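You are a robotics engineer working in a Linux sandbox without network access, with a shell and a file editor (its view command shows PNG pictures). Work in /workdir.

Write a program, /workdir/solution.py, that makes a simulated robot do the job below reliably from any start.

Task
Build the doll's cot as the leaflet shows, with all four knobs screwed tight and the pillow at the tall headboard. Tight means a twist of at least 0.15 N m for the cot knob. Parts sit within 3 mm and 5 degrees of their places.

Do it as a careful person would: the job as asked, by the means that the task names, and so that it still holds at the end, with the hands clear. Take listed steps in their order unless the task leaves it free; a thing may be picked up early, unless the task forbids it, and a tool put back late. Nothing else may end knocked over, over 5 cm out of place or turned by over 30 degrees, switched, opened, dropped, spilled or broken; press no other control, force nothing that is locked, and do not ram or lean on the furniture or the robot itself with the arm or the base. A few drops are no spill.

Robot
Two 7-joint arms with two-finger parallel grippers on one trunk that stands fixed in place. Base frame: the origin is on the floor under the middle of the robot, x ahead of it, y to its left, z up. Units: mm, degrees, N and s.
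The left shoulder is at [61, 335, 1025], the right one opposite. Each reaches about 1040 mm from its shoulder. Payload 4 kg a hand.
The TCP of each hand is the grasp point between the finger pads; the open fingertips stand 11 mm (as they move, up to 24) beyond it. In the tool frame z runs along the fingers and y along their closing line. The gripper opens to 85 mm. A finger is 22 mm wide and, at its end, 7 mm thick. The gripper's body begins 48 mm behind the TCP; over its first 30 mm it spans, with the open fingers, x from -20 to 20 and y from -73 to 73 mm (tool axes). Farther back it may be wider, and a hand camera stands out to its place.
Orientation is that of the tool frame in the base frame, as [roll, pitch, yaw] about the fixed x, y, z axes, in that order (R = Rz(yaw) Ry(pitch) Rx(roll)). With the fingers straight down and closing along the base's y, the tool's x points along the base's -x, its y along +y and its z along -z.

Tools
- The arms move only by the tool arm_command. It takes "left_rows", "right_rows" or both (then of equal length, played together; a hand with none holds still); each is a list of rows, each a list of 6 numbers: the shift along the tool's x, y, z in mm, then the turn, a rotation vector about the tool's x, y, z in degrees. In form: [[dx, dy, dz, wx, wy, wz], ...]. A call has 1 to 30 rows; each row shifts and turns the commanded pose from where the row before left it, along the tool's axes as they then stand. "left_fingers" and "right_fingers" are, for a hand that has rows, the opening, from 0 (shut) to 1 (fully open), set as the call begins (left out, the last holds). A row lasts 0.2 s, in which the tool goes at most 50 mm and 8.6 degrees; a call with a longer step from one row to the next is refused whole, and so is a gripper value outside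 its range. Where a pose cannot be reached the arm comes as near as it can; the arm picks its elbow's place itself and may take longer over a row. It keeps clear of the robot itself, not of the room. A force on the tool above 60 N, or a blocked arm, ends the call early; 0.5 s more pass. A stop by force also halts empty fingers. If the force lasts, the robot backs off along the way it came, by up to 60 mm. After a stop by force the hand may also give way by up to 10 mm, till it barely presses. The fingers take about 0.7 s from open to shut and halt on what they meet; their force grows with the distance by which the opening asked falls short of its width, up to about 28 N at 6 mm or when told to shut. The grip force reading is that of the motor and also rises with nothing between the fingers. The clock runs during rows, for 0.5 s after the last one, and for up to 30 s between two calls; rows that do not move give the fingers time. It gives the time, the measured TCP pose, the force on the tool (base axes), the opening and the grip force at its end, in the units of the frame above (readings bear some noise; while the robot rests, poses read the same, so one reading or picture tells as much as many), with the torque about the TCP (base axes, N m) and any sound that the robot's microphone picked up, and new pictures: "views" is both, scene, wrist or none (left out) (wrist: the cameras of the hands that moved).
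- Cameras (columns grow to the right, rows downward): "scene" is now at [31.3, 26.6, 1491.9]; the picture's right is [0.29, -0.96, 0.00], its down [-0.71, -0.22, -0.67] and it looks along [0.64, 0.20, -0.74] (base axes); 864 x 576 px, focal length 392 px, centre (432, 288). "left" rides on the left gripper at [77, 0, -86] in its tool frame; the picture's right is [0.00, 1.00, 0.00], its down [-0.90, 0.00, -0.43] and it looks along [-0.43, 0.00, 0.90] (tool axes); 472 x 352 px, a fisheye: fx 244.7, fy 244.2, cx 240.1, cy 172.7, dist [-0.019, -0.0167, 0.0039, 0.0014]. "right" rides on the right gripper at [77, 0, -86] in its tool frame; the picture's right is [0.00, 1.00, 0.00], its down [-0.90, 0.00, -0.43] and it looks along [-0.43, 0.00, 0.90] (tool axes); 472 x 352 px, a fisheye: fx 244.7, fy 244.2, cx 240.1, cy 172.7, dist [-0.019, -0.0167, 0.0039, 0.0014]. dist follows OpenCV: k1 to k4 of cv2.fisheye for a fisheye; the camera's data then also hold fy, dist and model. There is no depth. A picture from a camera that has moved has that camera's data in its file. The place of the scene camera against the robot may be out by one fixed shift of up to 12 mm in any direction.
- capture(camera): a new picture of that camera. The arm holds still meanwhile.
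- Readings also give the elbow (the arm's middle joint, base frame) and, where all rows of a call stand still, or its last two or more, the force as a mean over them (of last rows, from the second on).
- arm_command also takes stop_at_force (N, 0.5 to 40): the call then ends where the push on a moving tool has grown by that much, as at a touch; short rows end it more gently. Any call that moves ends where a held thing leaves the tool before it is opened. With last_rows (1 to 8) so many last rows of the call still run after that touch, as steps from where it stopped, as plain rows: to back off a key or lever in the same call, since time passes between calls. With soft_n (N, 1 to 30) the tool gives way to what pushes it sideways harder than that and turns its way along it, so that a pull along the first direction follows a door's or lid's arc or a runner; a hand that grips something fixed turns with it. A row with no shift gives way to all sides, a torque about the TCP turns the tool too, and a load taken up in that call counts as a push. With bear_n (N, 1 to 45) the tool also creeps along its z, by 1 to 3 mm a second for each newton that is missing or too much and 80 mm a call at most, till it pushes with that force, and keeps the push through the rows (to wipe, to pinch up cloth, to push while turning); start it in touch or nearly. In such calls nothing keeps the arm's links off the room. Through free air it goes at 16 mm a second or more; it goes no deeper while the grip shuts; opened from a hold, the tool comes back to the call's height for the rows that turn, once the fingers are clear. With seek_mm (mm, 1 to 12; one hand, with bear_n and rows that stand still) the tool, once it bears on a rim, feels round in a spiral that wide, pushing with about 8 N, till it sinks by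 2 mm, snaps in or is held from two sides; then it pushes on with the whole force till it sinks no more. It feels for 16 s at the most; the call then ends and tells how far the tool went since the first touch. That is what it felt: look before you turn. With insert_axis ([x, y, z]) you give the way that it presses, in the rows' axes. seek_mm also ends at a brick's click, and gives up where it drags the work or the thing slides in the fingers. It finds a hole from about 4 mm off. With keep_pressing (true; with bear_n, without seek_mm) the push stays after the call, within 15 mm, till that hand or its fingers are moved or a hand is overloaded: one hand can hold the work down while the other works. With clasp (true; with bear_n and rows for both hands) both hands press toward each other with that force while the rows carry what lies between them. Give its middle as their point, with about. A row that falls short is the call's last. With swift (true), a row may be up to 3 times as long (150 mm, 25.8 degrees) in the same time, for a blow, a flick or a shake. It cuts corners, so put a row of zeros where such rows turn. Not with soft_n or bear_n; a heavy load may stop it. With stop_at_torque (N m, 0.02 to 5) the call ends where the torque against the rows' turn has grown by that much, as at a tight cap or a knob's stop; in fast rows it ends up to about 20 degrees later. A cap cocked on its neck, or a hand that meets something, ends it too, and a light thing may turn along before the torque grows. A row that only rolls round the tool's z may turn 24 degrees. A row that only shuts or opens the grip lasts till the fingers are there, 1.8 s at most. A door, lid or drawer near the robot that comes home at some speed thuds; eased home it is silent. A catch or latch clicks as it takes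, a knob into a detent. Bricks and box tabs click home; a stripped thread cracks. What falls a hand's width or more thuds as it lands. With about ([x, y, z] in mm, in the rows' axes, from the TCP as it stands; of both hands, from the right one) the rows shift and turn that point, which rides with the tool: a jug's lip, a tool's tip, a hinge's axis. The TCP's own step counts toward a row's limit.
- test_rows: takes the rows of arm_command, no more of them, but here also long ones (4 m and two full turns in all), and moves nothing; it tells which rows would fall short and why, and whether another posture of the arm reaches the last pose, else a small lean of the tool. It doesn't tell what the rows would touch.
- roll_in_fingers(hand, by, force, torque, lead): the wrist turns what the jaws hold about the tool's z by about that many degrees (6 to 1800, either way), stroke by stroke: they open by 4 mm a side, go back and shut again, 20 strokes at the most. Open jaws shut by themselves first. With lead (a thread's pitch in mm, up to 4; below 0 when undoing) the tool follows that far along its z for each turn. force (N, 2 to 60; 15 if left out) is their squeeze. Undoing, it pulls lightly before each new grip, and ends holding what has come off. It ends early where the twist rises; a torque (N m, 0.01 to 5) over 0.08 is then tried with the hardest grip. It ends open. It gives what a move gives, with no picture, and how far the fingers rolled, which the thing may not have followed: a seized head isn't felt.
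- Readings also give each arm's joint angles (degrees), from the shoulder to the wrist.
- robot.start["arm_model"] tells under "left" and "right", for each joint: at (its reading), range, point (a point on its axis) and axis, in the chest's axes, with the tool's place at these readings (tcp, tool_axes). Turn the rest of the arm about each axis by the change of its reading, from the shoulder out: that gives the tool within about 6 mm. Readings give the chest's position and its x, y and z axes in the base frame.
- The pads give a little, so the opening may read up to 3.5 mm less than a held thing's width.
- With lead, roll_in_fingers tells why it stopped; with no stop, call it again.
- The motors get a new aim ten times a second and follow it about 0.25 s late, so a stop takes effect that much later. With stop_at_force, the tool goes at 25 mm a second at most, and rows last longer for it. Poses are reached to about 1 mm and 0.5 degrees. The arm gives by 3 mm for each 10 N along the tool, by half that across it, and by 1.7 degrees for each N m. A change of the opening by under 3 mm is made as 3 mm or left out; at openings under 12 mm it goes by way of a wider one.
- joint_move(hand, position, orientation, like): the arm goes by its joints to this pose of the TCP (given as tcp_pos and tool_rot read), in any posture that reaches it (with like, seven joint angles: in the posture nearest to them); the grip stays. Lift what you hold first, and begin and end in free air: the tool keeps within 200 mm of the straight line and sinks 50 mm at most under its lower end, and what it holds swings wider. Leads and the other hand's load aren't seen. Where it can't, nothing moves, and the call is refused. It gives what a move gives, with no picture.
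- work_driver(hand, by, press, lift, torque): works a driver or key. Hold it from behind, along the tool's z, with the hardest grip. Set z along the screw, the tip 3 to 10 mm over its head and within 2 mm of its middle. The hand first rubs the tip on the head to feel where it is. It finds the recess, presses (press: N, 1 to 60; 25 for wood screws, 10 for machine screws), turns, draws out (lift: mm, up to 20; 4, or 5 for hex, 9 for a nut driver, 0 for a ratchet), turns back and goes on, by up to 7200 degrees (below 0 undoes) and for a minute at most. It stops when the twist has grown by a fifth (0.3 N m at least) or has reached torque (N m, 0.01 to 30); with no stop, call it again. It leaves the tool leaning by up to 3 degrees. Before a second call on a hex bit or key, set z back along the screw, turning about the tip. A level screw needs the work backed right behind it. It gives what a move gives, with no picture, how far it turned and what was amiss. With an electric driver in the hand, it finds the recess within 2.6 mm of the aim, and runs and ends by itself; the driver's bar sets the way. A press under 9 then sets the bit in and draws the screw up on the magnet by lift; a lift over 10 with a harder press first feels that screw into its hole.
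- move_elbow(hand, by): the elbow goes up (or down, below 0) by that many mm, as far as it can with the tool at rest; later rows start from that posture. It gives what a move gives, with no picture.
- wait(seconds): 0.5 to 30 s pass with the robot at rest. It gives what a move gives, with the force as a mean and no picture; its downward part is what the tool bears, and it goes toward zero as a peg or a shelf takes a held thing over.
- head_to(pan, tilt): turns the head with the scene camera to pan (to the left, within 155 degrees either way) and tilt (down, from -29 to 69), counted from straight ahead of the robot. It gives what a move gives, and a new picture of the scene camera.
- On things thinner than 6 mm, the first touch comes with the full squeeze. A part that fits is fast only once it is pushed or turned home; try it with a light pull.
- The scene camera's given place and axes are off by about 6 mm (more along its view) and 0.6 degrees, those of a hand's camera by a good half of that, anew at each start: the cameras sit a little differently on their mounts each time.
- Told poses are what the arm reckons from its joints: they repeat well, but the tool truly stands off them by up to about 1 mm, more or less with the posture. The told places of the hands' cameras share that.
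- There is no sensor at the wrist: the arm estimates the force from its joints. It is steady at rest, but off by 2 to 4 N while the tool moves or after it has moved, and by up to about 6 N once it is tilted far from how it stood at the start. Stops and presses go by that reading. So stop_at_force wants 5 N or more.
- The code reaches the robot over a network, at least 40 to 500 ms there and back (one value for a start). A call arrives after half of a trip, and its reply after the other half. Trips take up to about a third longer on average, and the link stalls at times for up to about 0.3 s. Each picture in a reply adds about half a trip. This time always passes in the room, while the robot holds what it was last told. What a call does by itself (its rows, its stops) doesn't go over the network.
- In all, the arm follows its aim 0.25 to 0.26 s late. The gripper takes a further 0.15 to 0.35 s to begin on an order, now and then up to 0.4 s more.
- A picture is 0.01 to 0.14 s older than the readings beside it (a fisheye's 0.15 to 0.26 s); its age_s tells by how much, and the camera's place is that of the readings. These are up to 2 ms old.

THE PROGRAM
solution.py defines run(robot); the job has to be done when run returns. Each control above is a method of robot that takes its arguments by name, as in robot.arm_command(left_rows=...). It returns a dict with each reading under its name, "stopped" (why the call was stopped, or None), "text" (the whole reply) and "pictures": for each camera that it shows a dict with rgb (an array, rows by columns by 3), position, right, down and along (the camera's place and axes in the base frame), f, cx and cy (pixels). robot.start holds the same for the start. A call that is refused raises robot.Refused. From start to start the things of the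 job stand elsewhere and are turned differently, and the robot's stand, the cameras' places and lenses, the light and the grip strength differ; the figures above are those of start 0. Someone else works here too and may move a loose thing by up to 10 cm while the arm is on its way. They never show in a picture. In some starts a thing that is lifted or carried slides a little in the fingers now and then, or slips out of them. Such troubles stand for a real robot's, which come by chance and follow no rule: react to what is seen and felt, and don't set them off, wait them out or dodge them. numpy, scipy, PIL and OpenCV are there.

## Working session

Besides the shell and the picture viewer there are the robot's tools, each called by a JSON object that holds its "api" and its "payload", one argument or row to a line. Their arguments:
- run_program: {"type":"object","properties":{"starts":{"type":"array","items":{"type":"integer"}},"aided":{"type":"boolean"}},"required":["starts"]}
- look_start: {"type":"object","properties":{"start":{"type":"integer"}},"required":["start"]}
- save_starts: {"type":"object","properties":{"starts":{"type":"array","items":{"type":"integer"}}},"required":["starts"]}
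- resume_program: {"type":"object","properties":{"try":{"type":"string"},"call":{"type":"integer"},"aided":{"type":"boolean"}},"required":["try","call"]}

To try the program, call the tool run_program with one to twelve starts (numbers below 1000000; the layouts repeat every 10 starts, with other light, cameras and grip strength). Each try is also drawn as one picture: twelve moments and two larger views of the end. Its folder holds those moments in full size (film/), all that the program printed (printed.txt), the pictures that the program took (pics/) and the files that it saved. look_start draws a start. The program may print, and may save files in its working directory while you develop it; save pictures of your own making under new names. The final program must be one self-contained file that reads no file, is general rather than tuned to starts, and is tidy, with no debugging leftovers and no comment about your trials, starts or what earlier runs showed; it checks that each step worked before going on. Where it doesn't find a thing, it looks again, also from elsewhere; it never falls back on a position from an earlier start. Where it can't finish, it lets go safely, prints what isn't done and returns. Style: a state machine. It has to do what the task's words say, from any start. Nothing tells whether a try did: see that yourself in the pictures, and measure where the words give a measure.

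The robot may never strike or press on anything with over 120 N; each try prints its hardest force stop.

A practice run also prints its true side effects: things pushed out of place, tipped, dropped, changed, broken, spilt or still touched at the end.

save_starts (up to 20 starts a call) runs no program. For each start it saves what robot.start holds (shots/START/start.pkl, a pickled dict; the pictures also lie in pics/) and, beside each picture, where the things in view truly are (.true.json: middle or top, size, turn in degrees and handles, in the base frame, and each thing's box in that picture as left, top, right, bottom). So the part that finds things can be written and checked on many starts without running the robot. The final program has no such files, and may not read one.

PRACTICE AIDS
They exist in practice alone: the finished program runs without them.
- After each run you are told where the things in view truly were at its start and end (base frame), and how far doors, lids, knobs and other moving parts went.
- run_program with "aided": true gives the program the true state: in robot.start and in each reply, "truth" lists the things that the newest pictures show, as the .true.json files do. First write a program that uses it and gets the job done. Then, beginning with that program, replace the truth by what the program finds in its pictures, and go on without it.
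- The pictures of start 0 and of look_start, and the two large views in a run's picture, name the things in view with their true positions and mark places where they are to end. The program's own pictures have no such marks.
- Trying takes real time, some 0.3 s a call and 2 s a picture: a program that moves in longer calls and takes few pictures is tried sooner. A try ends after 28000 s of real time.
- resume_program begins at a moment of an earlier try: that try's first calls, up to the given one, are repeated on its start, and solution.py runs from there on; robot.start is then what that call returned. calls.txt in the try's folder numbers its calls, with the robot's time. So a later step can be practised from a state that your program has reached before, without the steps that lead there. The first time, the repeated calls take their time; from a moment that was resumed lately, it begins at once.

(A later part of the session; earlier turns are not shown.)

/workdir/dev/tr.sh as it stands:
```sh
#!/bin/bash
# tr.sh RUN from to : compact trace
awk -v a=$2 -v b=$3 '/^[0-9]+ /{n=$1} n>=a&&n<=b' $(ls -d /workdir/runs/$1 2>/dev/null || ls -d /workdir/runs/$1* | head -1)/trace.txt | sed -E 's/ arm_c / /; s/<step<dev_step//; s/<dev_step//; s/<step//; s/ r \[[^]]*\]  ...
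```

{"api": "run_program", "payload": {
  "starts": [49,52,54,22,3,1,48,51,57,60,65,66],
  "aided": true
}}

```text
start 49: the program ran to its end; ended at 2135 s after 1051 calls; force stops 0; side effects: none; picture: runs/048_start49/film.png
truly, at the start (base frame, mm): cot base middle [739.0, 268.0, 764.0], turned -89.0 degrees; cot headboard middle [811.0, 508.0, 748.0], turned -171.0 degrees; cot footboard middle [826.0, -28.0, 748.0], turned -177.0 degrees; cot spindle middle [580.0, 565.0, 798.0], turned -90.0 degrees; cot spindle middle [580.0, 525.0, 798.0], turned -90.0 degrees; cot spindle middle [580.0, 485.0, 798.0], turned -90.0 degrees; cot spindle middle [580.0, 445.0, 798.0], turned -90.0 degrees; cot spindle middle [620.0, 565.0, 798.0], turned -90.0 degrees; cot spindle middle [620.0, 525.0, 798.0], turned -90.0 degrees; cot spindle middle [620.0, 485.0, 798.0], turned -90.0 degrees; cot spindle middle [620.0, 445.0, 798.0], turned -90.0 degrees; cot rail middle [550.0, 259.0, 747.0], turned -81.0 degrees; cot rail middle [632.0, 143.0, 747.0], turned -90.0 degrees; cot pillow middle [564.0, -94.0, 751.0], turned 42.0 degrees; cot knob middle [550.0, 63.0, 754.0], turned -166.0 degrees; cot knob middle [689.0, -53.0, 754.0], turned -93.0 degrees
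truly, at the end (base frame, mm): cot base middle [620.0, 264.0, 764.0], turned -89.0 degrees; cot headboard middle [621.0, 142.0, 828.0], turned -90.0 degrees; cot footboard middle [619.0, 386.0, 820.0], turned 91.0 degrees; cot spindle middle [554.0, 336.0, 814.0], turned -89.0 degrees; cot spindle middle [555.0, 240.0, 814.0], turned -90.0 degrees; cot spindle middle [686.0, 337.0, 814.0], turned -89.0 degrees; cot spindle middle [687.0, 241.0, 814.0], turned -89.0 degrees; cot spindle middle [554.0, 287.0, 814.0], turned -77.0 degrees; cot spindle middle [555.0, 192.0, 814.0], turned -90.0 degrees; cot spindle middle [686.0, 289.0, 814.0], turned -89.0 degrees; cot spindle middle [687.0, 193.0, 814.0], turned -90.0 degrees; cot rail middle [554.0, 264.0, 864.0], turned 90.0 degrees; cot rail middle [686.0, 264.0, 864.0], turned -89.0 degrees; cot pillow middle [620.0, 180.0, 799.0], turned 91.0 degrees; cot knob middle [553.0, 385.0, 886.0], turned -142.0 degrees; cot knob middle [685.0, 387.0, 886.0], turned -108.0 degrees
[74 149.7] TROUBLE fetch_board the right hand was stopped: stopped in row 3 (right hand): the held thing left the tool; the commanded pose is now the measured one
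[77 153.7] LOST footboard [778.49 -29.88 912.05]
END []

start 52: the program ran to its end; ended at 2119 s after 1006 calls; force stops 0; side effects: none; picture: runs/048_start52/film.png
truly, at the start (base frame, mm): cot base middle [734.0, 256.0, 764.0], turned -94.0 degrees; cot headboard middle [771.0, 552.0, 748.0], turned -174.0 degrees; cot footboard middle [893.0, -17.0, 748.0], turned -147.0 degrees; cot spindle middle [580.0, 565.0, 798.0], turned -90.0 degrees; cot spindle middle [580.0, 525.0, 798.0], turned -90.0 degrees; cot spindle middle [580.0, 485.0, 798.0], turned -90.0 degrees; cot spindle middle [580.0, 445.0, 798.0], turned -90.0 degrees; cot spindle middle [620.0, 565.0, 798.0], turned -90.0 degrees; cot spindle middle [620.0, 525.0, 798.0], turned -90.0 degrees; cot spindle middle [620.0, 485.0, 798.0], turned -90.0 degrees; cot spindle middle [620.0, 445.0, 798.0], turned -90.0 degrees; cot rail middle [564.0, 210.0, 747.0], turned -98.0 degrees; cot rail middle [620.0, 250.0, 747.0], turned -90.0 degrees; cot pillow middle [650.0, -159.0, 751.0], turned 13.0 degrees; cot knob middle [635.0, -49.0, 754.0], turned -161.0 degrees; cot knob middle [580.0, 0.0, 754.0], turned -7.0 degrees
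truly, at the end (base frame, mm): cot base middle [619.0, 267.0, 764.0], turned -89.0 degrees; cot headboard middle [621.0, 145.0, 828.0], turned -89.0 degrees; cot footboard middle [617.0, 388.0, 820.0], turned 91.0 degrees; cot spindle middle [552.0, 338.0, 814.0], turned -89.0 degrees; cot spindle middle [553.0, 242.0, 814.0], turned -89.0 degrees; cot spindle middle [684.0, 340.0, 814.0], turned -89.0 degrees; cot spindle middle [685.0, 244.0, 814.0], turned -89.0 degrees; cot spindle middle [553.0, 290.0, 814.0], turned -89.0 degrees; cot spindle middle [554.0, 194.0, 814.0], turned -89.0 degrees; cot spindle middle [685.0, 291.0, 814.0], turned -89.0 degrees; cot spindle middle [686.0, 196.0, 814.0], turned -58.0 degrees; cot rail middle [553.0, 266.0, 864.0], turned 91.0 degrees; cot rail middle [685.0, 267.0, 864.0], turned 91.0 degrees; cot pillow middle [619.0, 184.0, 799.0], turned -90.0 degrees; cot knob middle [555.0, 144.0, 886.0], turned -173.0 degrees; cot knob middle [551.0, 387.0, 886.0], turned -21.0 degrees
END []

start 54: the program ran to its end; ended at 2406 s after 1068 calls; force stops 0; side effects: none; picture: runs/048_start54/film.png
truly, at the start (base frame, mm): cot base middle [762.0, 248.0, 764.0], turned 72.0 degrees; cot headboard middle [780.0, 531.0, 748.0], turned 176.0 degrees; cot footboard middle [830.0, -10.0, 748.0], turned -178.0 degrees; cot spindle middle [580.0, 565.0, 798.0], turned -90.0 degrees; cot spindle middle [580.0, 525.0, 798.0], turned -90.0 degrees; cot spindle middle [580.0, 485.0, 798.0], turned -90.0 degrees; cot spindle middle [580.0, 445.0, 798.0], turned -90.0 degrees; cot spindle middle [620.0, 565.0, 798.0], turned -90.0 degrees; cot spindle middle [620.0, 525.0, 798.0], turned -90.0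 degrees; cot spindle middle [620.0, 485.0, 798.0], turned -90.0 degrees; cot spindle middle [620.0, 445.0, 798.0], turned -90.0 degrees; cot rail middle [554.0, 271.0, 747.0], turned -78.0 degrees; cot rail middle [620.0, 250.0, 747.0], turned -90.0 degrees; cot pillow middle [574.0, -70.0, 751.0], turned 100.0 degrees; cot knob middle [565.0, 71.0, 754.0], turned -98.0 degrees; cot knob middle [614.0, 37.0, 754.0], turned -172.0 degrees
truly, at the end (base frame, mm): cot base middle [617.0, 268.0, 764.0], turned 93.0 degrees; cot headboard middle [624.0, 146.0, 828.0], turned -87.0 degrees; cot footboard middle [610.0, 390.0, 820.0], turned 93.0 degrees; cot spindle middle [550.0, 289.0, 814.0], turned -87.0 degrees; cot spindle middle [555.0, 193.0, 814.0], turned -87.0 degrees; cot spindle middle [679.0, 343.0, 814.0], turned -87.0 degrees; cot spindle middle [684.0, 247.0, 814.0], turned -87.0 degrees; cot spindle middle [552.0, 241.0, 814.0], turned -87.0 degrees; cot spindle middle [548.0, 336.0, 814.0], turned -87.0 degrees; cot spindle middle [682.0, 296.0, 814.0], turned -88.0 degrees; cot spindle middle [687.0, 199.0, 814.0], turned -87.0 degrees; cot rail middle [551.0, 265.0, 864.0], turned 93.0 degrees; cot rail middle [683.0, 272.0, 864.0], turned 93.0 degrees; cot pillow middle [621.0, 184.0, 799.0], turned 93.0 degrees; cot knob middle [544.0, 386.0, 886.0], turned -77.0 degrees; cot knob middle [558.0, 143.0, 886.0], turned 166.0 degrees
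[71 165.3] TROUBLE fetch_board the fingers met something over the footboard
[300 591.0] LOST spindle [620.2 524.2 756.3]
[302 592.9] TROUBLE fetch_spindle the grip does not hold
[619 1268.6] TROUBLE set_knob the knob does not go into its place
[635 1294.2] TROUBLE set_knob the knob does not go into its place
[651 1319.9] TROUBLE set_knob the knob does not go into its place
END []

start 22: the program ran to its end; ended at 1892 s after 920 calls; force stops 0; side effects: cot head on the floor; cot foot on the floor; cot spindle on the floor; cot spindle on the floor; cot spindle on the floor; cot rail on the floor; picture: runs/048_start22/film.png
truly, at the start (base frame, mm): cot base middle [734.0, 256.0, 764.0], turned -94.0 degrees; cot headboard middle [771.0, 552.0, 748.0], turned -174.0 degrees; cot footboard middle [893.0, -17.0, 748.0], turned -147.0 degrees; cot spindle middle [580.0, 565.0, 798.0], turned -90.0 degrees; cot spindle middle [580.0, 525.0, 798.0], turned -90.0 degrees; cot spindle middle [580.0, 485.0, 798.0], turned -90.0 degrees; cot spindle middle [580.0, 445.0, 798.0], turned -90.0 degrees; cot spindle middle [620.0, 565.0, 798.0], turned -90.0 degrees; cot spindle middle [620.0, 525.0, 798.0], turned -90.0 degrees; cot spindle middle [620.0, 485.0, 798.0], turned -90.0 degrees; cot spindle middle [620.0, 445.0, 798.0], turned -90.0 degrees; cot rail middle [564.0, 210.0, 747.0], turned -98.0 degrees; cot rail middle [620.0, 250.0, 747.0], turned -90.0 degrees; cot pillow middle [650.0, -159.0, 751.0], turned 13.0 degrees; cot knob middle [635.0, -49.0, 754.0], turned -161.0 degrees; cot knob middle [580.0, 0.0, 754.0], turned -7.0 degrees
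truly, at the end (base frame, mm): cot base middle [612.0, 267.0, 764.0], turned -86.0 degrees; cot headboard middle [415.0, 193.0, 74.0], turned 105.0 degrees; cot footboard middle [475.0, -43.0, 82.0], turned -74.0 degrees; cot spindle middle [416.0, -506.0, 6.0], turned 173.0 degrees; cot spindle middle [558.0, 74.0, 746.0], turned 34.0 degrees; cot spindle middle [600.0, 211.0, 794.0], turned -103.0 degrees; cot spindle middle [446.0, 102.0, 6.0], turned 44.0 degrees; cot spindle middle [267.0, 47.0, 6.0], turned 57.0 degrees; cot spindle middle [894.0, 155.0, 746.0], turned 174.0 degrees; cot spindle middle [1095.0, -242.0, 746.0], turned 33.0 degrees; cot rail middle [383.0, 57.0, 35.0], turned -76.0 degrees; cot rail middle [510.0, 94.0, 41.0], turned -76.0 degrees; cot pillow middle [650.0, -159.0, 751.0], turned 13.0 degrees; cot knob middle [354.0, 176.0, 14.0], turned -171.0 degrees; cot knob middle [541.0, -25.0, 20.0], turned -92.0 degrees; cot knob middle [481.0, 212.0, 14.0], turned 98.0 degrees
[835 1711.4] TROUBLE set_knob the knob does not go into its place
[846 1733.6] TROUBLE set_knob the cot is not found
[857 1758.0] TROUBLE set_knob the cot is not found
[868 1781.3] TROUBLE set_knob the cot is not found
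[879 1804.6] TROUBLE set_knob the cot is not found
[890 1828.2] TROUBLE set_knob the cot is not found
[901 1851.1] TROUBLE set_knob the cot is not found
[912 1874.9] TROUBLE set_knob the cot is not found
END ['knobs (1)', 'pillow (1)']

start 3: the program ran to its end; ended at 2226 s after 1049 calls; force stops 0; side effects: none; picture: runs/048_start3/film.png
truly, at the start (base frame, mm): cot base middle [780.0, 240.0, 764.0], turned 2.0 degrees; cot headboard middle [816.0, 544.0, 748.0], turned -172.0 degrees; cot footboard middle [803.0, 4.0, 748.0], turned -152.0 degrees; cot spindle middle [580.0, 565.0, 798.0], turned -90.0 degrees; cot spindle middle [580.0, 525.0, 798.0], turned -90.0 degrees; cot spindle middle [580.0, 485.0, 798.0], turned -90.0 degrees; cot spindle middle [580.0, 445.0, 798.0], turned -90.0 degrees; cot spindle middle [620.0, 565.0, 798.0], turned -90.0 degrees; cot spindle middle [620.0, 525.0, 798.0], turned -90.0 degrees; cot spindle middle [620.0, 485.0, 798.0], turned -90.0 degrees; cot spindle middle [620.0, 445.0, 798.0], turned -90.0 degrees; cot rail middle [545.0, 230.0, 747.0], turned -82.0 degrees; cot rail middle [609.0, 260.0, 747.0], turned -87.0 degrees; cot pillow middle [588.0, -109.0, 751.0], turned -98.0 degrees; cot knob middle [686.0, 117.0, 754.0], turned 94.0 degrees; cot knob middle [569.0, 38.0, 754.0], turned 47.0 degrees
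truly, at the end (base frame, mm): cot base middle [622.0, 264.0, 764.0], turned -88.0 degrees; cot headboard middle [627.0, 142.0, 828.0], turned -88.0 degrees; cot footboard middle [618.0, 386.0, 820.0], turned 92.0 degrees; cot spindle middle [554.0, 334.0, 814.0], turned -87.0 degrees; cot spindle middle [557.0, 238.0, 814.0], turned -88.0 degrees; cot spindle middle [685.0, 338.0, 814.0], turned -88.0 degrees; cot spindle middle [689.0, 242.0, 814.0], turned -88.0 degrees; cot spindle middle [556.0, 286.0, 814.0], turned -88.0 degrees; cot spindle middle [559.0, 190.0, 814.0], turned -88.0 degrees; cot spindle middle [687.0, 291.0, 814.0], turned -88.0 degrees; cot spindle middle [691.0, 195.0, 814.0], turned -88.0 degrees; cot rail middle [556.0, 262.0, 864.0], turned 92.0 degrees; cot rail middle [688.0, 266.0, 864.0], turned 92.0 degrees; cot pillow middle [625.0, 180.0, 799.0], turned -88.0 degrees; cot knob middle [683.0, 388.0, 886.0], turned 59.0 degrees; cot knob middle [552.0, 384.0, 886.0], turned 69.0 degrees
[153 303.6] TROUBLE fetch_board the left hand was stopped: stopped in row 3 (left hand): the held thing left the tool; the commanded pose is now the measured one
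[154 305.0] LOST headboard [760.44 536.6  916.6 ]
[475 832.3] TROUBLE set_knob the knob does not go into its place
END []

start 1: the program ran to its end; ended at 2196 s after 991 calls; force stops 0; side effects: none; picture: runs/048_start1/film.png
truly, at the start (base frame, mm): cot base middle [735.0, 249.0, 764.0], turned -91.0 degrees; cot headboard middle [775.0, 521.0, 748.0], turned -176.0 degrees; cot footboard middle [764.0, -11.0, 748.0], turned 153.0 degrees; cot spindle middle [580.0, 565.0, 798.0], turned -90.0 degrees; cot spindle middle [580.0, 525.0, 798.0], turned -90.0 degrees; cot spindle middle [580.0, 485.0, 798.0], turned -90.0 degrees; cot spindle middle [580.0, 445.0, 798.0], turned -90.0 degrees; cot spindle middle [620.0, 565.0, 798.0], turned -90.0 degrees; cot spindle middle [620.0, 525.0, 798.0], turned -90.0 degrees; cot spindle middle [620.0, 485.0, 798.0], turned -90.0 degrees; cot spindle middle [620.0, 445.0, 798.0], turned -90.0 degrees; cot rail middle [575.0, 248.0, 747.0], turned -91.0 degrees; cot rail middle [616.0, 248.0, 747.0], turned -93.0 degrees; cot pillow middle [601.0, -153.0, 751.0], turned 114.0 degrees; cot knob middle [598.0, -7.0, 754.0], turned -113.0 degrees; cot knob middle [535.0, 69.0, 754.0], turned -106.0 degrees
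truly, at the end (base frame, mm): cot base middle [622.0, 265.0, 764.0], turned -88.0 degrees; cot headboard middle [626.0, 143.0, 828.0], turned -88.0 degrees; cot footboard middle [619.0, 386.0, 820.0], turned 92.0 degrees; cot spindle middle [555.0, 335.0, 814.0], turned -88.0 degrees; cot spindle middle [557.0, 239.0, 814.0], turned -89.0 degrees; cot spindle middle [687.0, 338.0, 814.0], turned -88.0 degrees; cot spindle middle [689.0, 243.0, 814.0], turned -88.0 degrees; cot spindle middle [555.0, 287.0, 814.0], turned -89.0 degrees; cot spindle middle [558.0, 191.0, 814.0], turned -88.0 degrees; cot spindle middle [688.0, 290.0, 814.0], turned -64.0 degrees; cot spindle middle [690.0, 195.0, 814.0], turned -89.0 degrees; cot rail middle [556.0, 263.0, 864.0], turned 92.0 degrees; cot rail middle [689.0, 267.0, 864.0], turned 92.0 degrees; cot pillow middle [625.0, 182.0, 799.0], turned 92.0 degrees; cot knob middle [685.0, 389.0, 886.0], turned -135.0 degrees; cot knob middle [553.0, 384.0, 886.0], turned -80.0 degrees
END []

start 48: the program ran to its end; ended at 2404 s after 1030 calls; force stops 0; side effects: none; picture: runs/048_start48/film.png
truly, at the start (base frame, mm): cot base middle [789.0, 234.0, 764.0], turned 0.0 degrees; cot headboard middle [765.0, 527.0, 748.0], turned -150.0 degrees; cot footboard middle [818.0, 42.0, 748.0], turned -159.0 degrees; cot spindle middle [580.0, 565.0, 798.0], turned -90.0 degrees; cot spindle middle [580.0, 525.0, 798.0], turned -90.0 degrees; cot spindle middle [580.0, 485.0, 798.0], turned -90.0 degrees; cot spindle middle [580.0, 445.0, 798.0], turned -90.0 degrees; cot spindle middle [620.0, 565.0, 798.0], turned -90.0 degrees; cot spindle middle [620.0, 525.0, 798.0], turned -90.0 degrees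; cot spindle middle [620.0, 485.0, 798.0], turned -90.0 degrees; cot spindle middle [620.0, 445.0, 798.0], turned -90.0 degrees; cot rail middle [563.0, 265.0, 747.0], turned 95.0 degrees; cot rail middle [609.0, 224.0, 747.0], turned -91.0 degrees; cot pillow middle [600.0, -58.0, 751.0], turned -93.0 degrees; cot knob middle [589.0, 0.0, 754.0], turned -66.0 degrees; cot knob middle [650.0, 121.0, 754.0], turned 167.0 degrees
truly, at the end (base frame, mm): cot base middle [618.0, 266.0, 764.0], turned -88.0 degrees; cot headboard middle [623.0, 144.0, 828.0], turned -88.0 degrees; cot footboard middle [613.0, 388.0, 820.0], turned 92.0 degrees; cot spindle middle [550.0, 336.0, 814.0], turned -88.0 degrees; cot spindle middle [553.0, 240.0, 814.0], turned -88.0 degrees; cot spindle middle [682.0, 341.0, 814.0], turned -88.0 degrees; cot spindle middle [684.0, 245.0, 814.0], turned -88.0 degrees; cot spindle middle [552.0, 288.0, 814.0], turned -88.0 degrees; cot spindle middle [555.0, 192.0, 814.0], turned -88.0 degrees; cot spindle middle [683.0, 293.0, 814.0], turned -88.0 degrees; cot spindle middle [687.0, 197.0, 814.0], turned -88.0 degrees; cot rail middle [552.0, 264.0, 864.0], turned -88.0 degrees; cot rail middle [684.0, 268.0, 864.0], turned 92.0 degrees; cot pillow middle [620.0, 183.0, 799.0], turned -88.0 degrees; cot knob middle [557.0, 142.0, 886.0], turned -23.0 degrees; cot knob middle [547.0, 386.0, 886.0], turned 100.0 degrees
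[855 1966.0] TROUBLE set_knob the knob does not go into its place
END []

start 51: the program ran to its end; ended at 2164 s after 987 calls; force stops 0; side effects: none; picture: runs/048_start51/film.png
truly, at the start (base frame, mm): cot base middle [735.0, 249.0, 764.0], turned -91.0 degrees; cot headboard middle [775.0, 521.0, 748.0], turned -176.0 degrees; cot footboard middle [764.0, -11.0, 748.0], turned 153.0 degrees; cot spindle middle [580.0, 565.0, 798.0], turned -90.0 degrees; cot spindle middle [580.0, 525.0, 798.0], turned -90.0 degrees; cot spindle middle [580.0, 485.0, 798.0], turned -90.0 degrees; cot spindle middle [580.0, 445.0, 798.0], turned -90.0 degrees; cot spindle middle [620.0, 565.0, 798.0], turned -90.0 degrees; cot spindle middle [620.0, 525.0, 798.0], turned -90.0 degrees; cot spindle middle [620.0, 485.0, 798.0], turned -90.0 degrees; cot spindle middle [620.0, 445.0, 798.0], turned -90.0 degrees; cot rail middle [575.0, 248.0, 747.0], turned -91.0 degrees; cot rail middle [616.0, 248.0, 747.0], turned -93.0 degrees; cot pillow middle [601.0, -153.0, 751.0], turned 114.0 degrees; cot knob middle [598.0, -7.0, 754.0], turned -113.0 degrees; cot knob middle [535.0, 69.0, 754.0], turned -106.0 degrees
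truly, at the end (base frame, mm): cot base middle [620.0, 267.0, 764.0], turned -89.0 degrees; cot headboard middle [622.0, 145.0, 828.0], turned -89.0 degrees; cot footboard middle [617.0, 388.0, 820.0], turned 91.0 degrees; cot spindle middle [553.0, 337.0, 814.0], turned -89.0 degrees; cot spindle middle [554.0, 241.0, 814.0], turned -89.0 degrees; cot spindle middle [685.0, 340.0, 814.0], turned -89.0 degrees; cot spindle middle [687.0, 244.0, 814.0], turned -89.0 degrees; cot spindle middle [554.0, 289.0, 814.0], turned -89.0 degrees; cot spindle middle [556.0, 193.0, 814.0], turned -89.0 degrees; cot spindle middle [686.0, 292.0, 814.0], turned -89.0 degrees; cot spindle middle [688.0, 196.0, 814.0], turned -89.0 degrees; cot rail middle [686.0, 268.0, 864.0], turned 91.0 degrees; cot rail middle [554.0, 265.0, 864.0], turned 91.0 degrees; cot pillow middle [621.0, 183.0, 799.0], turned 92.0 degrees; cot knob middle [683.0, 390.0, 886.0], turned -141.0 degrees; cot knob middle [551.0, 387.0, 886.0], turned -83.0 degrees
[130 263.9] TROUBLE fetch_board the headboard is not between the fingers
END []

start 57: the program ran to its end; ended at 2142 s after 1016 calls; force stops 0; side effects: none; picture: runs/048_start57/film.png
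truly, at the start (base frame, mm): cot base middle [807.0, 230.0, 764.0], turned 98.0 degrees; cot headboard middle [752.0, 539.0, 748.0], turned -165.0 degrees; cot footboard middle [823.0, -25.0, 748.0], turned -154.0 degrees; cot spindle middle [580.0, 565.0, 798.0], turned -90.0 degrees; cot spindle middle [580.0, 525.0, 798.0], turned -90.0 degrees; cot spindle middle [580.0, 485.0, 798.0], turned -90.0 degrees; cot spindle middle [580.0, 445.0, 798.0], turned -90.0 degrees; cot spindle middle [620.0, 565.0, 798.0], turned -90.0 degrees; cot spindle middle [620.0, 525.0, 798.0], turned -90.0 degrees; cot spindle middle [620.0, 485.0, 798.0], turned -90.0 degrees; cot spindle middle [620.0, 445.0, 798.0], turned -90.0 degrees; cot rail middle [535.0, 215.0, 747.0], turned -89.0 degrees; cot rail middle [577.0, 261.0, 747.0], turned -93.0 degrees; cot pillow middle [652.0, -94.0, 751.0], turned 44.0 degrees; cot knob middle [643.0, 18.0, 754.0], turned -72.0 degrees; cot knob middle [572.0, -35.0, 754.0], turned -175.0 degrees
truly, at the end (base frame, mm): cot base middle [619.0, 267.0, 764.0], turned 92.0 degrees; cot headboard middle [623.0, 145.0, 828.0], turned -88.0 degrees; cot footboard middle [614.0, 388.0, 820.0], turned 92.0 degrees; cot spindle middle [550.0, 336.0, 814.0], turned -89.0 degrees; cot spindle middle [553.0, 241.0, 814.0], turned -86.0 degrees; cot spindle middle [682.0, 341.0, 814.0], turned -88.0 degrees; cot spindle middle [685.0, 245.0, 814.0], turned -88.0 degrees; cot spindle middle [552.0, 288.0, 814.0], turned -106.0 degrees; cot spindle middle [555.0, 193.0, 814.0], turned -89.0 degrees; cot spindle middle [684.0, 293.0, 814.0], turned -88.0 degrees; cot spindle middle [687.0, 197.0, 814.0], turned -89.0 degrees; cot rail middle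 [685.0, 269.0, 864.0], turned 92.0 degrees; cot rail middle [553.0, 265.0, 864.0], turned 92.0 degrees; cot pillow middle [621.0, 183.0, 799.0], turned 92.0 degrees; cot knob middle [557.0, 143.0, 886.0], turned -82.0 degrees; cot knob middle [680.0, 390.0, 886.0], turned -175.0 degrees
END []

start 60: the program ran to its end; ended at 1996 s after 955 calls; force stops 0; side effects: none; picture: runs/048_start60/film.png
truly, at the start (base frame, mm): cot base middle [802.0, 255.0, 764.0], turned -98.0 degrees; cot headboard middle [749.0, 549.0, 748.0], turned -168.0 degrees; cot footboard middle [829.0, -23.0, 748.0], turned -147.0 degrees; cot spindle middle [580.0, 565.0, 798.0], turned -90.0 degrees; cot spindle middle [580.0, 525.0, 798.0], turned -90.0 degrees; cot spindle middle [580.0, 485.0, 798.0], turned -90.0 degrees; cot spindle middle [580.0, 445.0, 798.0], turned -90.0 degrees; cot spindle middle [620.0, 565.0, 798.0], turned -90.0 degrees; cot spindle middle [620.0, 525.0, 798.0], turned -90.0 degrees; cot spindle middle [620.0, 485.0, 798.0], turned -90.0 degrees; cot spindle middle [620.0, 445.0, 798.0], turned -90.0 degrees; cot rail middle [554.0, 241.0, 747.0], turned -78.0 degrees; cot rail middle [632.0, 233.0, 747.0], turned 95.0 degrees; cot pillow middle [641.0, -93.0, 751.0], turned -64.0 degrees; cot knob middle [538.0, 73.0, 754.0], turned 165.0 degrees; cot knob middle [556.0, -6.0, 754.0], turned -109.0 degrees
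truly, at the end (base frame, mm): cot base middle [623.0, 265.0, 764.0], turned -89.0 degrees; cot headboard middle [624.0, 143.0, 828.0], turned -89.0 degrees; cot footboard middle [621.0, 387.0, 820.0], turned 91.0 degrees; cot spindle middle [556.0, 336.0, 814.0], turned -89.0 degrees; cot spindle middle [557.0, 240.0, 814.0], turned -89.0 degrees; cot spindle middle [688.0, 337.0, 814.0], turned -89.0 degrees; cot spindle middle [689.0, 241.0, 814.0], turned -90.0 degrees; cot spindle middle [557.0, 288.0, 814.0], turned -90.0 degrees; cot spindle middle [558.0, 192.0, 814.0], turned -88.0 degrees; cot spindle middle [688.0, 289.0, 814.0], turned -89.0 degrees; cot spindle middle [689.0, 193.0, 814.0], turned -90.0 degrees; cot rail middle [688.0, 265.0, 864.0], turned 91.0 degrees; cot rail middle [556.0, 264.0, 864.0], turned -89.0 degrees; cot pillow middle [623.0, 182.0, 799.0], turned -89.0 degrees; cot knob middle [555.0, 386.0, 886.0], turned -173.0 degrees; cot knob middle [687.0, 388.0, 886.0], turned -111.0 degrees
END []

start 65: the program ran to its end; ended at 2307 s after 1038 calls; force stops 0; side effects: none; picture: runs/048_start65/film.png
truly, at the start (base frame, mm): cot base middle [776.0, 226.0, 764.0], turned -87.0 degrees; cot headboard middle [776.0, 521.0, 748.0], turned 159.0 degrees; cot footboard middle [737.0, -38.0, 748.0], turned -161.0 degrees; cot spindle middle [580.0, 565.0, 798.0], turned -90.0 degrees; cot spindle middle [580.0, 525.0, 798.0], turned -90.0 degrees; cot spindle middle [580.0, 485.0, 798.0], turned -90.0 degrees; cot spindle middle [580.0, 445.0, 798.0], turned -90.0 degrees; cot spindle middle [620.0, 565.0, 798.0], turned -90.0 degrees; cot spindle middle [620.0, 525.0, 798.0], turned -90.0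 degrees; cot spindle middle [620.0, 485.0, 798.0], turned -90.0 degrees; cot spindle middle [620.0, 445.0, 798.0], turned -90.0 degrees; cot rail middle [531.0, 296.0, 747.0], turned -91.0 degrees; cot rail middle [651.0, 307.0, 747.0], turned -92.0 degrees; cot pillow middle [585.0, -81.0, 751.0], turned 114.0 degrees; cot knob middle [566.0, 80.0, 754.0], turned -162.0 degrees; cot knob middle [543.0, 4.0, 754.0], turned 177.0 degrees
truly, at the end (base frame, mm): cot base middle [622.0, 265.0, 764.0], turned -89.0 degrees; cot headboard middle [625.0, 143.0, 828.0], turned -89.0 degrees; cot footboard middle [620.0, 387.0, 820.0], turned 91.0 degrees; cot spindle middle [555.0, 336.0, 814.0], turned -89.0 degrees; cot spindle middle [557.0, 240.0, 814.0], turned -90.0 degrees; cot spindle middle [687.0, 338.0, 814.0], turned -89.0 degrees; cot spindle middle [689.0, 243.0, 814.0], turned -89.0 degrees; cot spindle middle [556.0, 288.0, 814.0], turned -89.0 degrees; cot spindle middle [558.0, 192.0, 814.0], turned -89.0 degrees; cot spindle middle [688.0, 290.0, 814.0], turned -88.0 degrees; cot spindle middle [690.0, 194.0, 814.0], turned -88.0 degrees; cot rail middle [556.0, 264.0, 864.0], turned 91.0 degrees; cot rail middle [688.0, 266.0, 864.0], turned 91.0 degrees; cot pillow middle [623.0, 183.0, 799.0], turned 90.0 degrees; cot knob middle [554.0, 385.0, 886.0], turned 162.0 degrees; cot knob middle [686.0, 388.0, 886.0], turned 160.0 degrees
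END []

start 66: the program ran to its end; ended at 2316 s after 1013 calls; force stops 0; side effects: none; picture: runs/048_start66/film.png
truly, at the start (base frame, mm): cot base middle [779.0, 288.0, 764.0], turned 2.0 degrees; cot headboard middle [736.0, 548.0, 748.0], turned 168.0 degrees; cot footboard middle [809.0, -13.0, 748.0], turned -162.0 degrees; cot spindle middle [580.0, 565.0, 798.0], turned -90.0 degrees; cot spindle middle [580.0, 525.0, 798.0], turned -90.0 degrees; cot spindle middle [580.0, 485.0, 798.0], turned -90.0 degrees; cot spindle middle [580.0, 445.0, 798.0], turned -90.0 degrees; cot spindle middle [620.0, 565.0, 798.0], turned -90.0 degrees; cot spindle middle [620.0, 525.0, 798.0], turned -90.0 degrees; cot spindle middle [620.0, 485.0, 798.0], turned -90.0 degrees; cot spindle middle [620.0, 445.0, 798.0], turned -90.0 degrees; cot rail middle [533.0, 266.0, 747.0], turned -91.0 degrees; cot rail middle [599.0, 286.0, 747.0], turned -82.0 degrees; cot pillow middle [644.0, -87.0, 751.0], turned -179.0 degrees; cot knob middle [616.0, 0.0, 754.0], turned -24.0 degrees; cot knob middle [542.0, 33.0, 754.0], turned -62.0 degrees
truly, at the end (base frame, mm): cot base middle [619.0, 264.0, 764.0], turned -89.0 degrees; cot headboard middle [622.0, 142.0, 828.0], turned -89.0 degrees; cot footboard middle [616.0, 386.0, 820.0], turned 91.0 degrees; cot spindle middle [551.0, 335.0, 814.0], turned -89.0 degrees; cot spindle middle [554.0, 238.0, 814.0], turned -89.0 degrees; cot spindle middle [683.0, 337.0, 814.0], turned -89.0 degrees; cot spindle middle [686.0, 241.0, 814.0], turned -89.0 degrees; cot spindle middle [553.0, 286.0, 814.0], turned -88.0 degrees; cot spindle middle [555.0, 191.0, 814.0], turned -89.0 degrees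; cot spindle middle [685.0, 289.0, 814.0], turned -89.0 degrees; cot spindle middle [687.0, 193.0, 814.0], turned -89.0 degrees; cot rail middle [553.0, 262.0, 864.0], turned 91.0 degrees; cot rail middle [685.0, 265.0, 864.0], turned 91.0 degrees; cot pillow middle [620.0, 180.0, 799.0], turned -89.0 degrees; cot knob middle [688.0, 144.0, 886.0], turned -35.0 degrees; cot knob middle [550.0, 384.0, 886.0], turned -82.0 degrees
[55 127.2] TROUBLE clear_way the rail is not between the fingers
END []
```

```bash
cd /workdir; dev/tr.sh 048_start22 805 842 250 | grep -v "fit cot s=0.[0-4]" | cut -c1-330
```

```text
805 1660.7 r move<travel<put_down<park  p [555.0, 6.1, 783.6] F [0.7, 1.0, 0.9] op 24.8 31.0 j [30, 47, -7, 91, 13, 28, -16]  
806 1662.6 r slide<feel<put_down<park {'stop_at_force': 7} p [554.2, 6.6, 772.6] F [-0.5, 1.2, 0.7] op 24.8 30.9 j [31, 48, -7, 91, 14, 27, -16]  
807 1663.8 r grip<let_go<put_down<park {'fingers': 0.48} p [554.2, 6.4, 772.5] F [-0.6, 1.3, 0.4] op 40.8 0.0 j [30, 48, -7, 91, 14, 27, -16]  
808 1664.9 r move<put_down<park  p [542.9, -0.5, 820.9] F [1.2, 0.7, -1.1] op 40.8 0.1 j [29, 42, -9, 92, 14, 31, -16]  
  ## == fetch_knob
809 1667.1 r move<home<take<fetch<fetch_knob  p [543.9, 0.8, 989.1] F [1.4, 1.4, -0.9] op 40.8 0.0 j [27, 31, -13, 79, 10, 57, -12]  
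810 1669.1 r joint swing<home<take<fetch<fetch_knob  p [439.9, -329.6, 1079.7] F [0.0, 0.3, 1.3] op 40.8 0.1 j [-2, 10, -2, 90, 0, 80, 0]  
811 1670.2 l move<travel<take<fetch<fetch_knob  p [440.0, 469.9, 1080.3] F [-0.8, -2.9, 0.5] op 0.0 25.2 j [-19, 13, 2, 85, 0, 82, 21]  
812 1673.9 l move<travel<take<fetch<fetch_knob {'fingers': 0.47058823529411764} p [561.5, 11.4, 823.0] F [0.1, -1.7, 0.0] op 40.0 0.0 j [26, 51, -12, 70, 11, 60, -10]  
813 1674.7 l view<take<fetch<fetch_knob {'views': 'wrist'} p [561.4, 11.3, 822.7] F [-0.2, -1.8, 0.0] op 40.0 0.1 j [26, 51, -12, 70, 11, 60, -10]  
     truth base(619,265,764)@-89.0/0 head(622,143,828)@-89.0/0 foot(617,387,820)@91.0/0 spin(553,337,814)@-89.0/0 spin(554,240,814)@-89.0/0 spin(685,338,814)@-62.0/0 spin(686,242,814)@-89.0/0 spin(553,288,814)@-69.0/0 spin(554,192,814)@-89.0/0 spin(6
     fit knob s=1.00 at [559.61   9.71 756.47] yaw 0.00 d [-0.39 -0.29  0.    0.    0.    0.  ]
814 1675.8 l move<take<fetch<fetch_knob  p [559.5, 9.6, 796.6] F [-0.9, -2.4, -0.5] op 40.0 0.1 j [27, 53, -12, 71, 12, 57, -10]  
815 1677.8 l slide<feel<take<fetch<fetch_knob {'stop_at_force': 9} p [559.8, 9.4, 769.6] F [-0.8, -2.8, 0.2] op 40.0 0.0 j [27, 56, -12, 72, 12, 54, -11]  
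816 1678.8 l move<settle<take<fetch<fetch_knob  p [559.7, 9.4, 769.7] F [-0.8, -2.9, 0.3] op 40.0 0.0 j [27, 56, -12, 72, 12, 54, -11]  
817 1679.8 l move<settle<take<fetch<fetch_knob  p [558.8, 9.9, 768.8] F [-1.6, -4.7, -1.2] op 40.0 0.1 j [26, 56, -12, 72, 12, 54, -10]  
818 1680.8 l move<settle<take<fetch<fetch_knob  p [559.9, 10.1, 769.0] F [-0.7, -3.3, -2.1] op 40.0 0.1 j [27, 55, -12, 72, 12, 53, -10]  
819 1682.0 l grip<take<fetch<fetch_knob {'fingers': 0.0} p [560.0, 10.1, 769.1] F [-0.7, -3.3, -1.9] op 24.4 30.8 j [27, 55, -12, 72, 12, 53, -10]  
820 1683.0 l move<lift<take<fetch<fetch_knob  p [560.0, 9.9, 797.5] F [0.5, -1.0, -1.0] op 24.4 30.9 j [26, 53, -12, 72, 12, 56, -10]  
821 1685.1 l move<lift<take<fetch<fetch_knob  p [560.9, 9.7, 935.5] F [0.3, -2.6, 0.1] op 24.4 31.3 j [26, 45, -13, 61, 9, 75, -8]  
  ## == set_knob
822 1688.3 l move<travel<hover<plug<set_knob  p [686.4, 171.7, 923.0] F [-0.9, -1.2, -0.1] op 24.4 31.2 j [12, 53, -5, 46, 4, 81, -17]  
823 1689.1 l view<hover<plug<set_knob {'views': 'wrist'} p [686.3, 171.8, 922.6] F [-0.8, -1.2, -0.2] op 24.4 31.1 j [12, 53, -5, 46, 4, 81, -17]  
     truth base(619,265,764)@-89.0/0 head(622,143,828)@-89.0/0 foot(617,387,820)@91.0/0 spin(553,337,814)@-89.0/0 spin(554,240,814)@-89.0/0 spin(685,338,814)@-62.0/0 spin(686,242,814)@-89.0/0 spin(553,288,814)@-69.0/0 spin(554,192,814)@-89.0/0 spin(6
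     fit cot s=0.97 at [619.3  265.48 772.47] yaw 90.31 d [ 0.43  0.58  0.    0.    0.   -0.28]
824 1690.3 l move<settle<plug<set_knob  p [685.5, 171.9, 918.5] F [0.2, -1.6, -0.8] op 24.4 31.0 j [12, 53, -5, 47, 4, 80, -17]  
825 1693.5 l slide<feel<plug<set_knob {'stop_at_force': 7} p [685.8, 171.9, 901.0] F [-0.3, -2.7, 1.1] op 24.4 30.6 j [12, 54, -5, 49, 4, 78, -17] stopped in row 13 (left hand): the force on the tool changed by as much as was asked; the commanded pos
  ## knob slid -0.1
826 1694.3 l view<plug<set_knob {'views': 'wrist'} p [685.8, 171.8, 901.0] F [-0.2, -2.7, 0.7] op 24.4 30.9 j [12, 54, -5, 49, 4, 78, -17]  
     truth base(619,265,764)@-89.0/0 head(622,143,828)@-89.0/0 foot(617,387,820)@91.0/0 spin(553,337,814)@-89.0/0 spin(554,240,814)@-89.0/0 spin(685,338,814)@-62.0/0 spin(686,242,814)@-89.0/0 spin(553,288,814)@-69.0/0 spin(554,192,814)@-89.0/0 spin(6
     fit knob s=0.86 at [686.49 171.79 888.47] yaw 0.60 d [0.85 0.   0.   0.   0.   0.  ]
  ## knob in hand [0.85 0.   0.   0.   0.   0.  ] 0.86
     fit cot s=0.93 at [619.8  265.57 772.47] yaw 90.73 d [ 0.09 -0.5   0.    0.    0.    0.42]
827 1695.7 l move<plug<set_knob  p [686.4, 145.5, 912.8] F [0.0, -0.4, -0.8] op 24.4 30.7 j [15, 55, -5, 43, 4, 82, -19]  
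828 1696.7 l move<settle<plug<set_knob  p [686.3, 144.2, 913.4] F [-1.5, -2.0, -1.4] op 24.4 31.1 j [15, 55, -5, 44, 4, 82, -19]  
829 1697.7 l move<settle<plug<set_knob  p [687.1, 144.0, 911.8] F [-0.3, -1.4, -0.4] op 24.4 31.0 j [15, 55, -5, 44, 4, 82, -19]  
830 1698.7 l move<settle<plug<set_knob  p [687.3, 144.2, 912.9] F [-0.2, -0.6, -0.9] op 24.4 30.8 j [15, 55, -5, 44, 4, 82, -19]  
831 1699.8 l move<settle<plug<set_knob  p [686.3, 144.0, 912.0] F [1.1, -2.4, 0.2] op 24.4 30.3 j [15, 55, -5, 44, 4, 81, -19]  
832 1700.8 l move<settle<plug<set_knob  p [686.1, 144.7, 913.3] F [0.6, -2.4, -0.6] op 24.4 30.3 j [15, 55, -5, 44, 4, 81, -19]  
833 1703.0 l slide<feel<lower<plug<set_knob {'stop_at_force': 8} p [686.2, 144.7, 908.6] F [0.1, -2.8, 1.8] op 24.4 31.1 j [15, 55, -5, 44, 4, 81, -19] stopped in row 8 (left hand): the force on the tool changed by as much as was asked; the commanded
  ## high [-0.5  0.3  1.9] [0.1, -2.8, 1.8]
834 1704.8 l slide<feel<plug<set_knob {'stop_at_force': 6} p [686.8, 145.0, 919.2] F [-1.3, -1.2, -1.9] op 24.4 30.6 j [15, 54, -5, 43, 4, 82, -19] stopped in row 4 (left hand): the force on the tool changed by as much as was asked; the commanded pos
835 1711.4 l shake<plug<set_knob  p [686.8, 143.2, 923.2] F [-1.3, -2.9, 0.4] op 24.4 31.2 j [15, 54, -5, 43, 4, 83, -19]  
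  ## TROUBLE set_knob the knob does not go into its place
  ## == recover
836 1712.8 l recover  p [687.2, 143.4, 922.9] F [-0.2, -3.0, 0.2] op 24.4 31.0 j [15, 54, -5, 43, 4, 83, -19]  
837 1715.0 r recover  p [440.5, -329.6, 1080.4] F [-0.3, 0.2, 0.9] op 40.8 0.0 j [-2, 10, -2, 90, 0, 81, 0]  
838 1716.0 r grip<recover {'fingers': 0.6447058823529411} p [440.5, -329.6, 1080.4] F [-0.4, 0.2, 0.9] op 54.8 0.0 j [-2, 10, -2, 90, 0, 81, 0]  
  ## == set_knob
839 1717.7 l move<travel<hover<plug<set_knob  p [688.0, 168.1, 929.8] F [2.3, -7.9, 8.4] op 24.0 31.0 j [13, 52, -5, 45, 4, 81, -16]  
840 1718.5 l view<hover<plug<set_knob {'views': 'wrist'} p [688.2, 168.0, 929.4] F [3.1, -8.2, 7.7] op 24.0 30.4 j [13, 53, -5, 45, 4, 81, -16]  
     truth base(619,275,764)@-86.0/0 head(628,159,846)@-85.0/5 foot(606,401,827)@95.0/5 spin(545,345,815)@-86.0/4 spin(553,248,814)@-86.0/2 spin(680,351,814)@-59.0/0 spin(686,256,814)@-87.0/0 spin(549,297,814)@-65.0/3 spin(557,199,814)@-86.0/1 spin(6
     fit cot s=0.51 at [616.2  275.72 772.47] yaw 93.67 d [10.19  3.48  0.    0.    0.    2.94]
841 1720.9 l move<travel<look<find_cot<check_cot<hover<plug  p [614.5, 269.8, 1063.0] F [0.2, -3.2, -1.2] op 23.6 30.7 j [4, 36, -5, 53, 3, 92, -8]  {'heard': 'thud, thud, thud, thud'}
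842 1721.7 l view<look<find_cot<check_cot<hover<plug<set_knob {'views': 'wrist'} p [614.7, 269.5, 1062.8] F [0.3, -3.1, -0.7] op 23.6 31.0 j [4, 36, -5, 52, 3, 92, -8]  {'heard': 'thud, thud'}
     truth base(609,264,764)@-87.0/0 head(611,224,966)@-71.0/43 foot(546,427,847)@109.0/43 spin(208,56,52)@56.0/90 spin(416,-506,6)@173.0/90 spin(558,74,746)@34.0/90 spin(596,209,794)@-104.0/90 spin(446,102,6)@44.0/90 spin(272,56,6)@-123.0/90 spin(89
```

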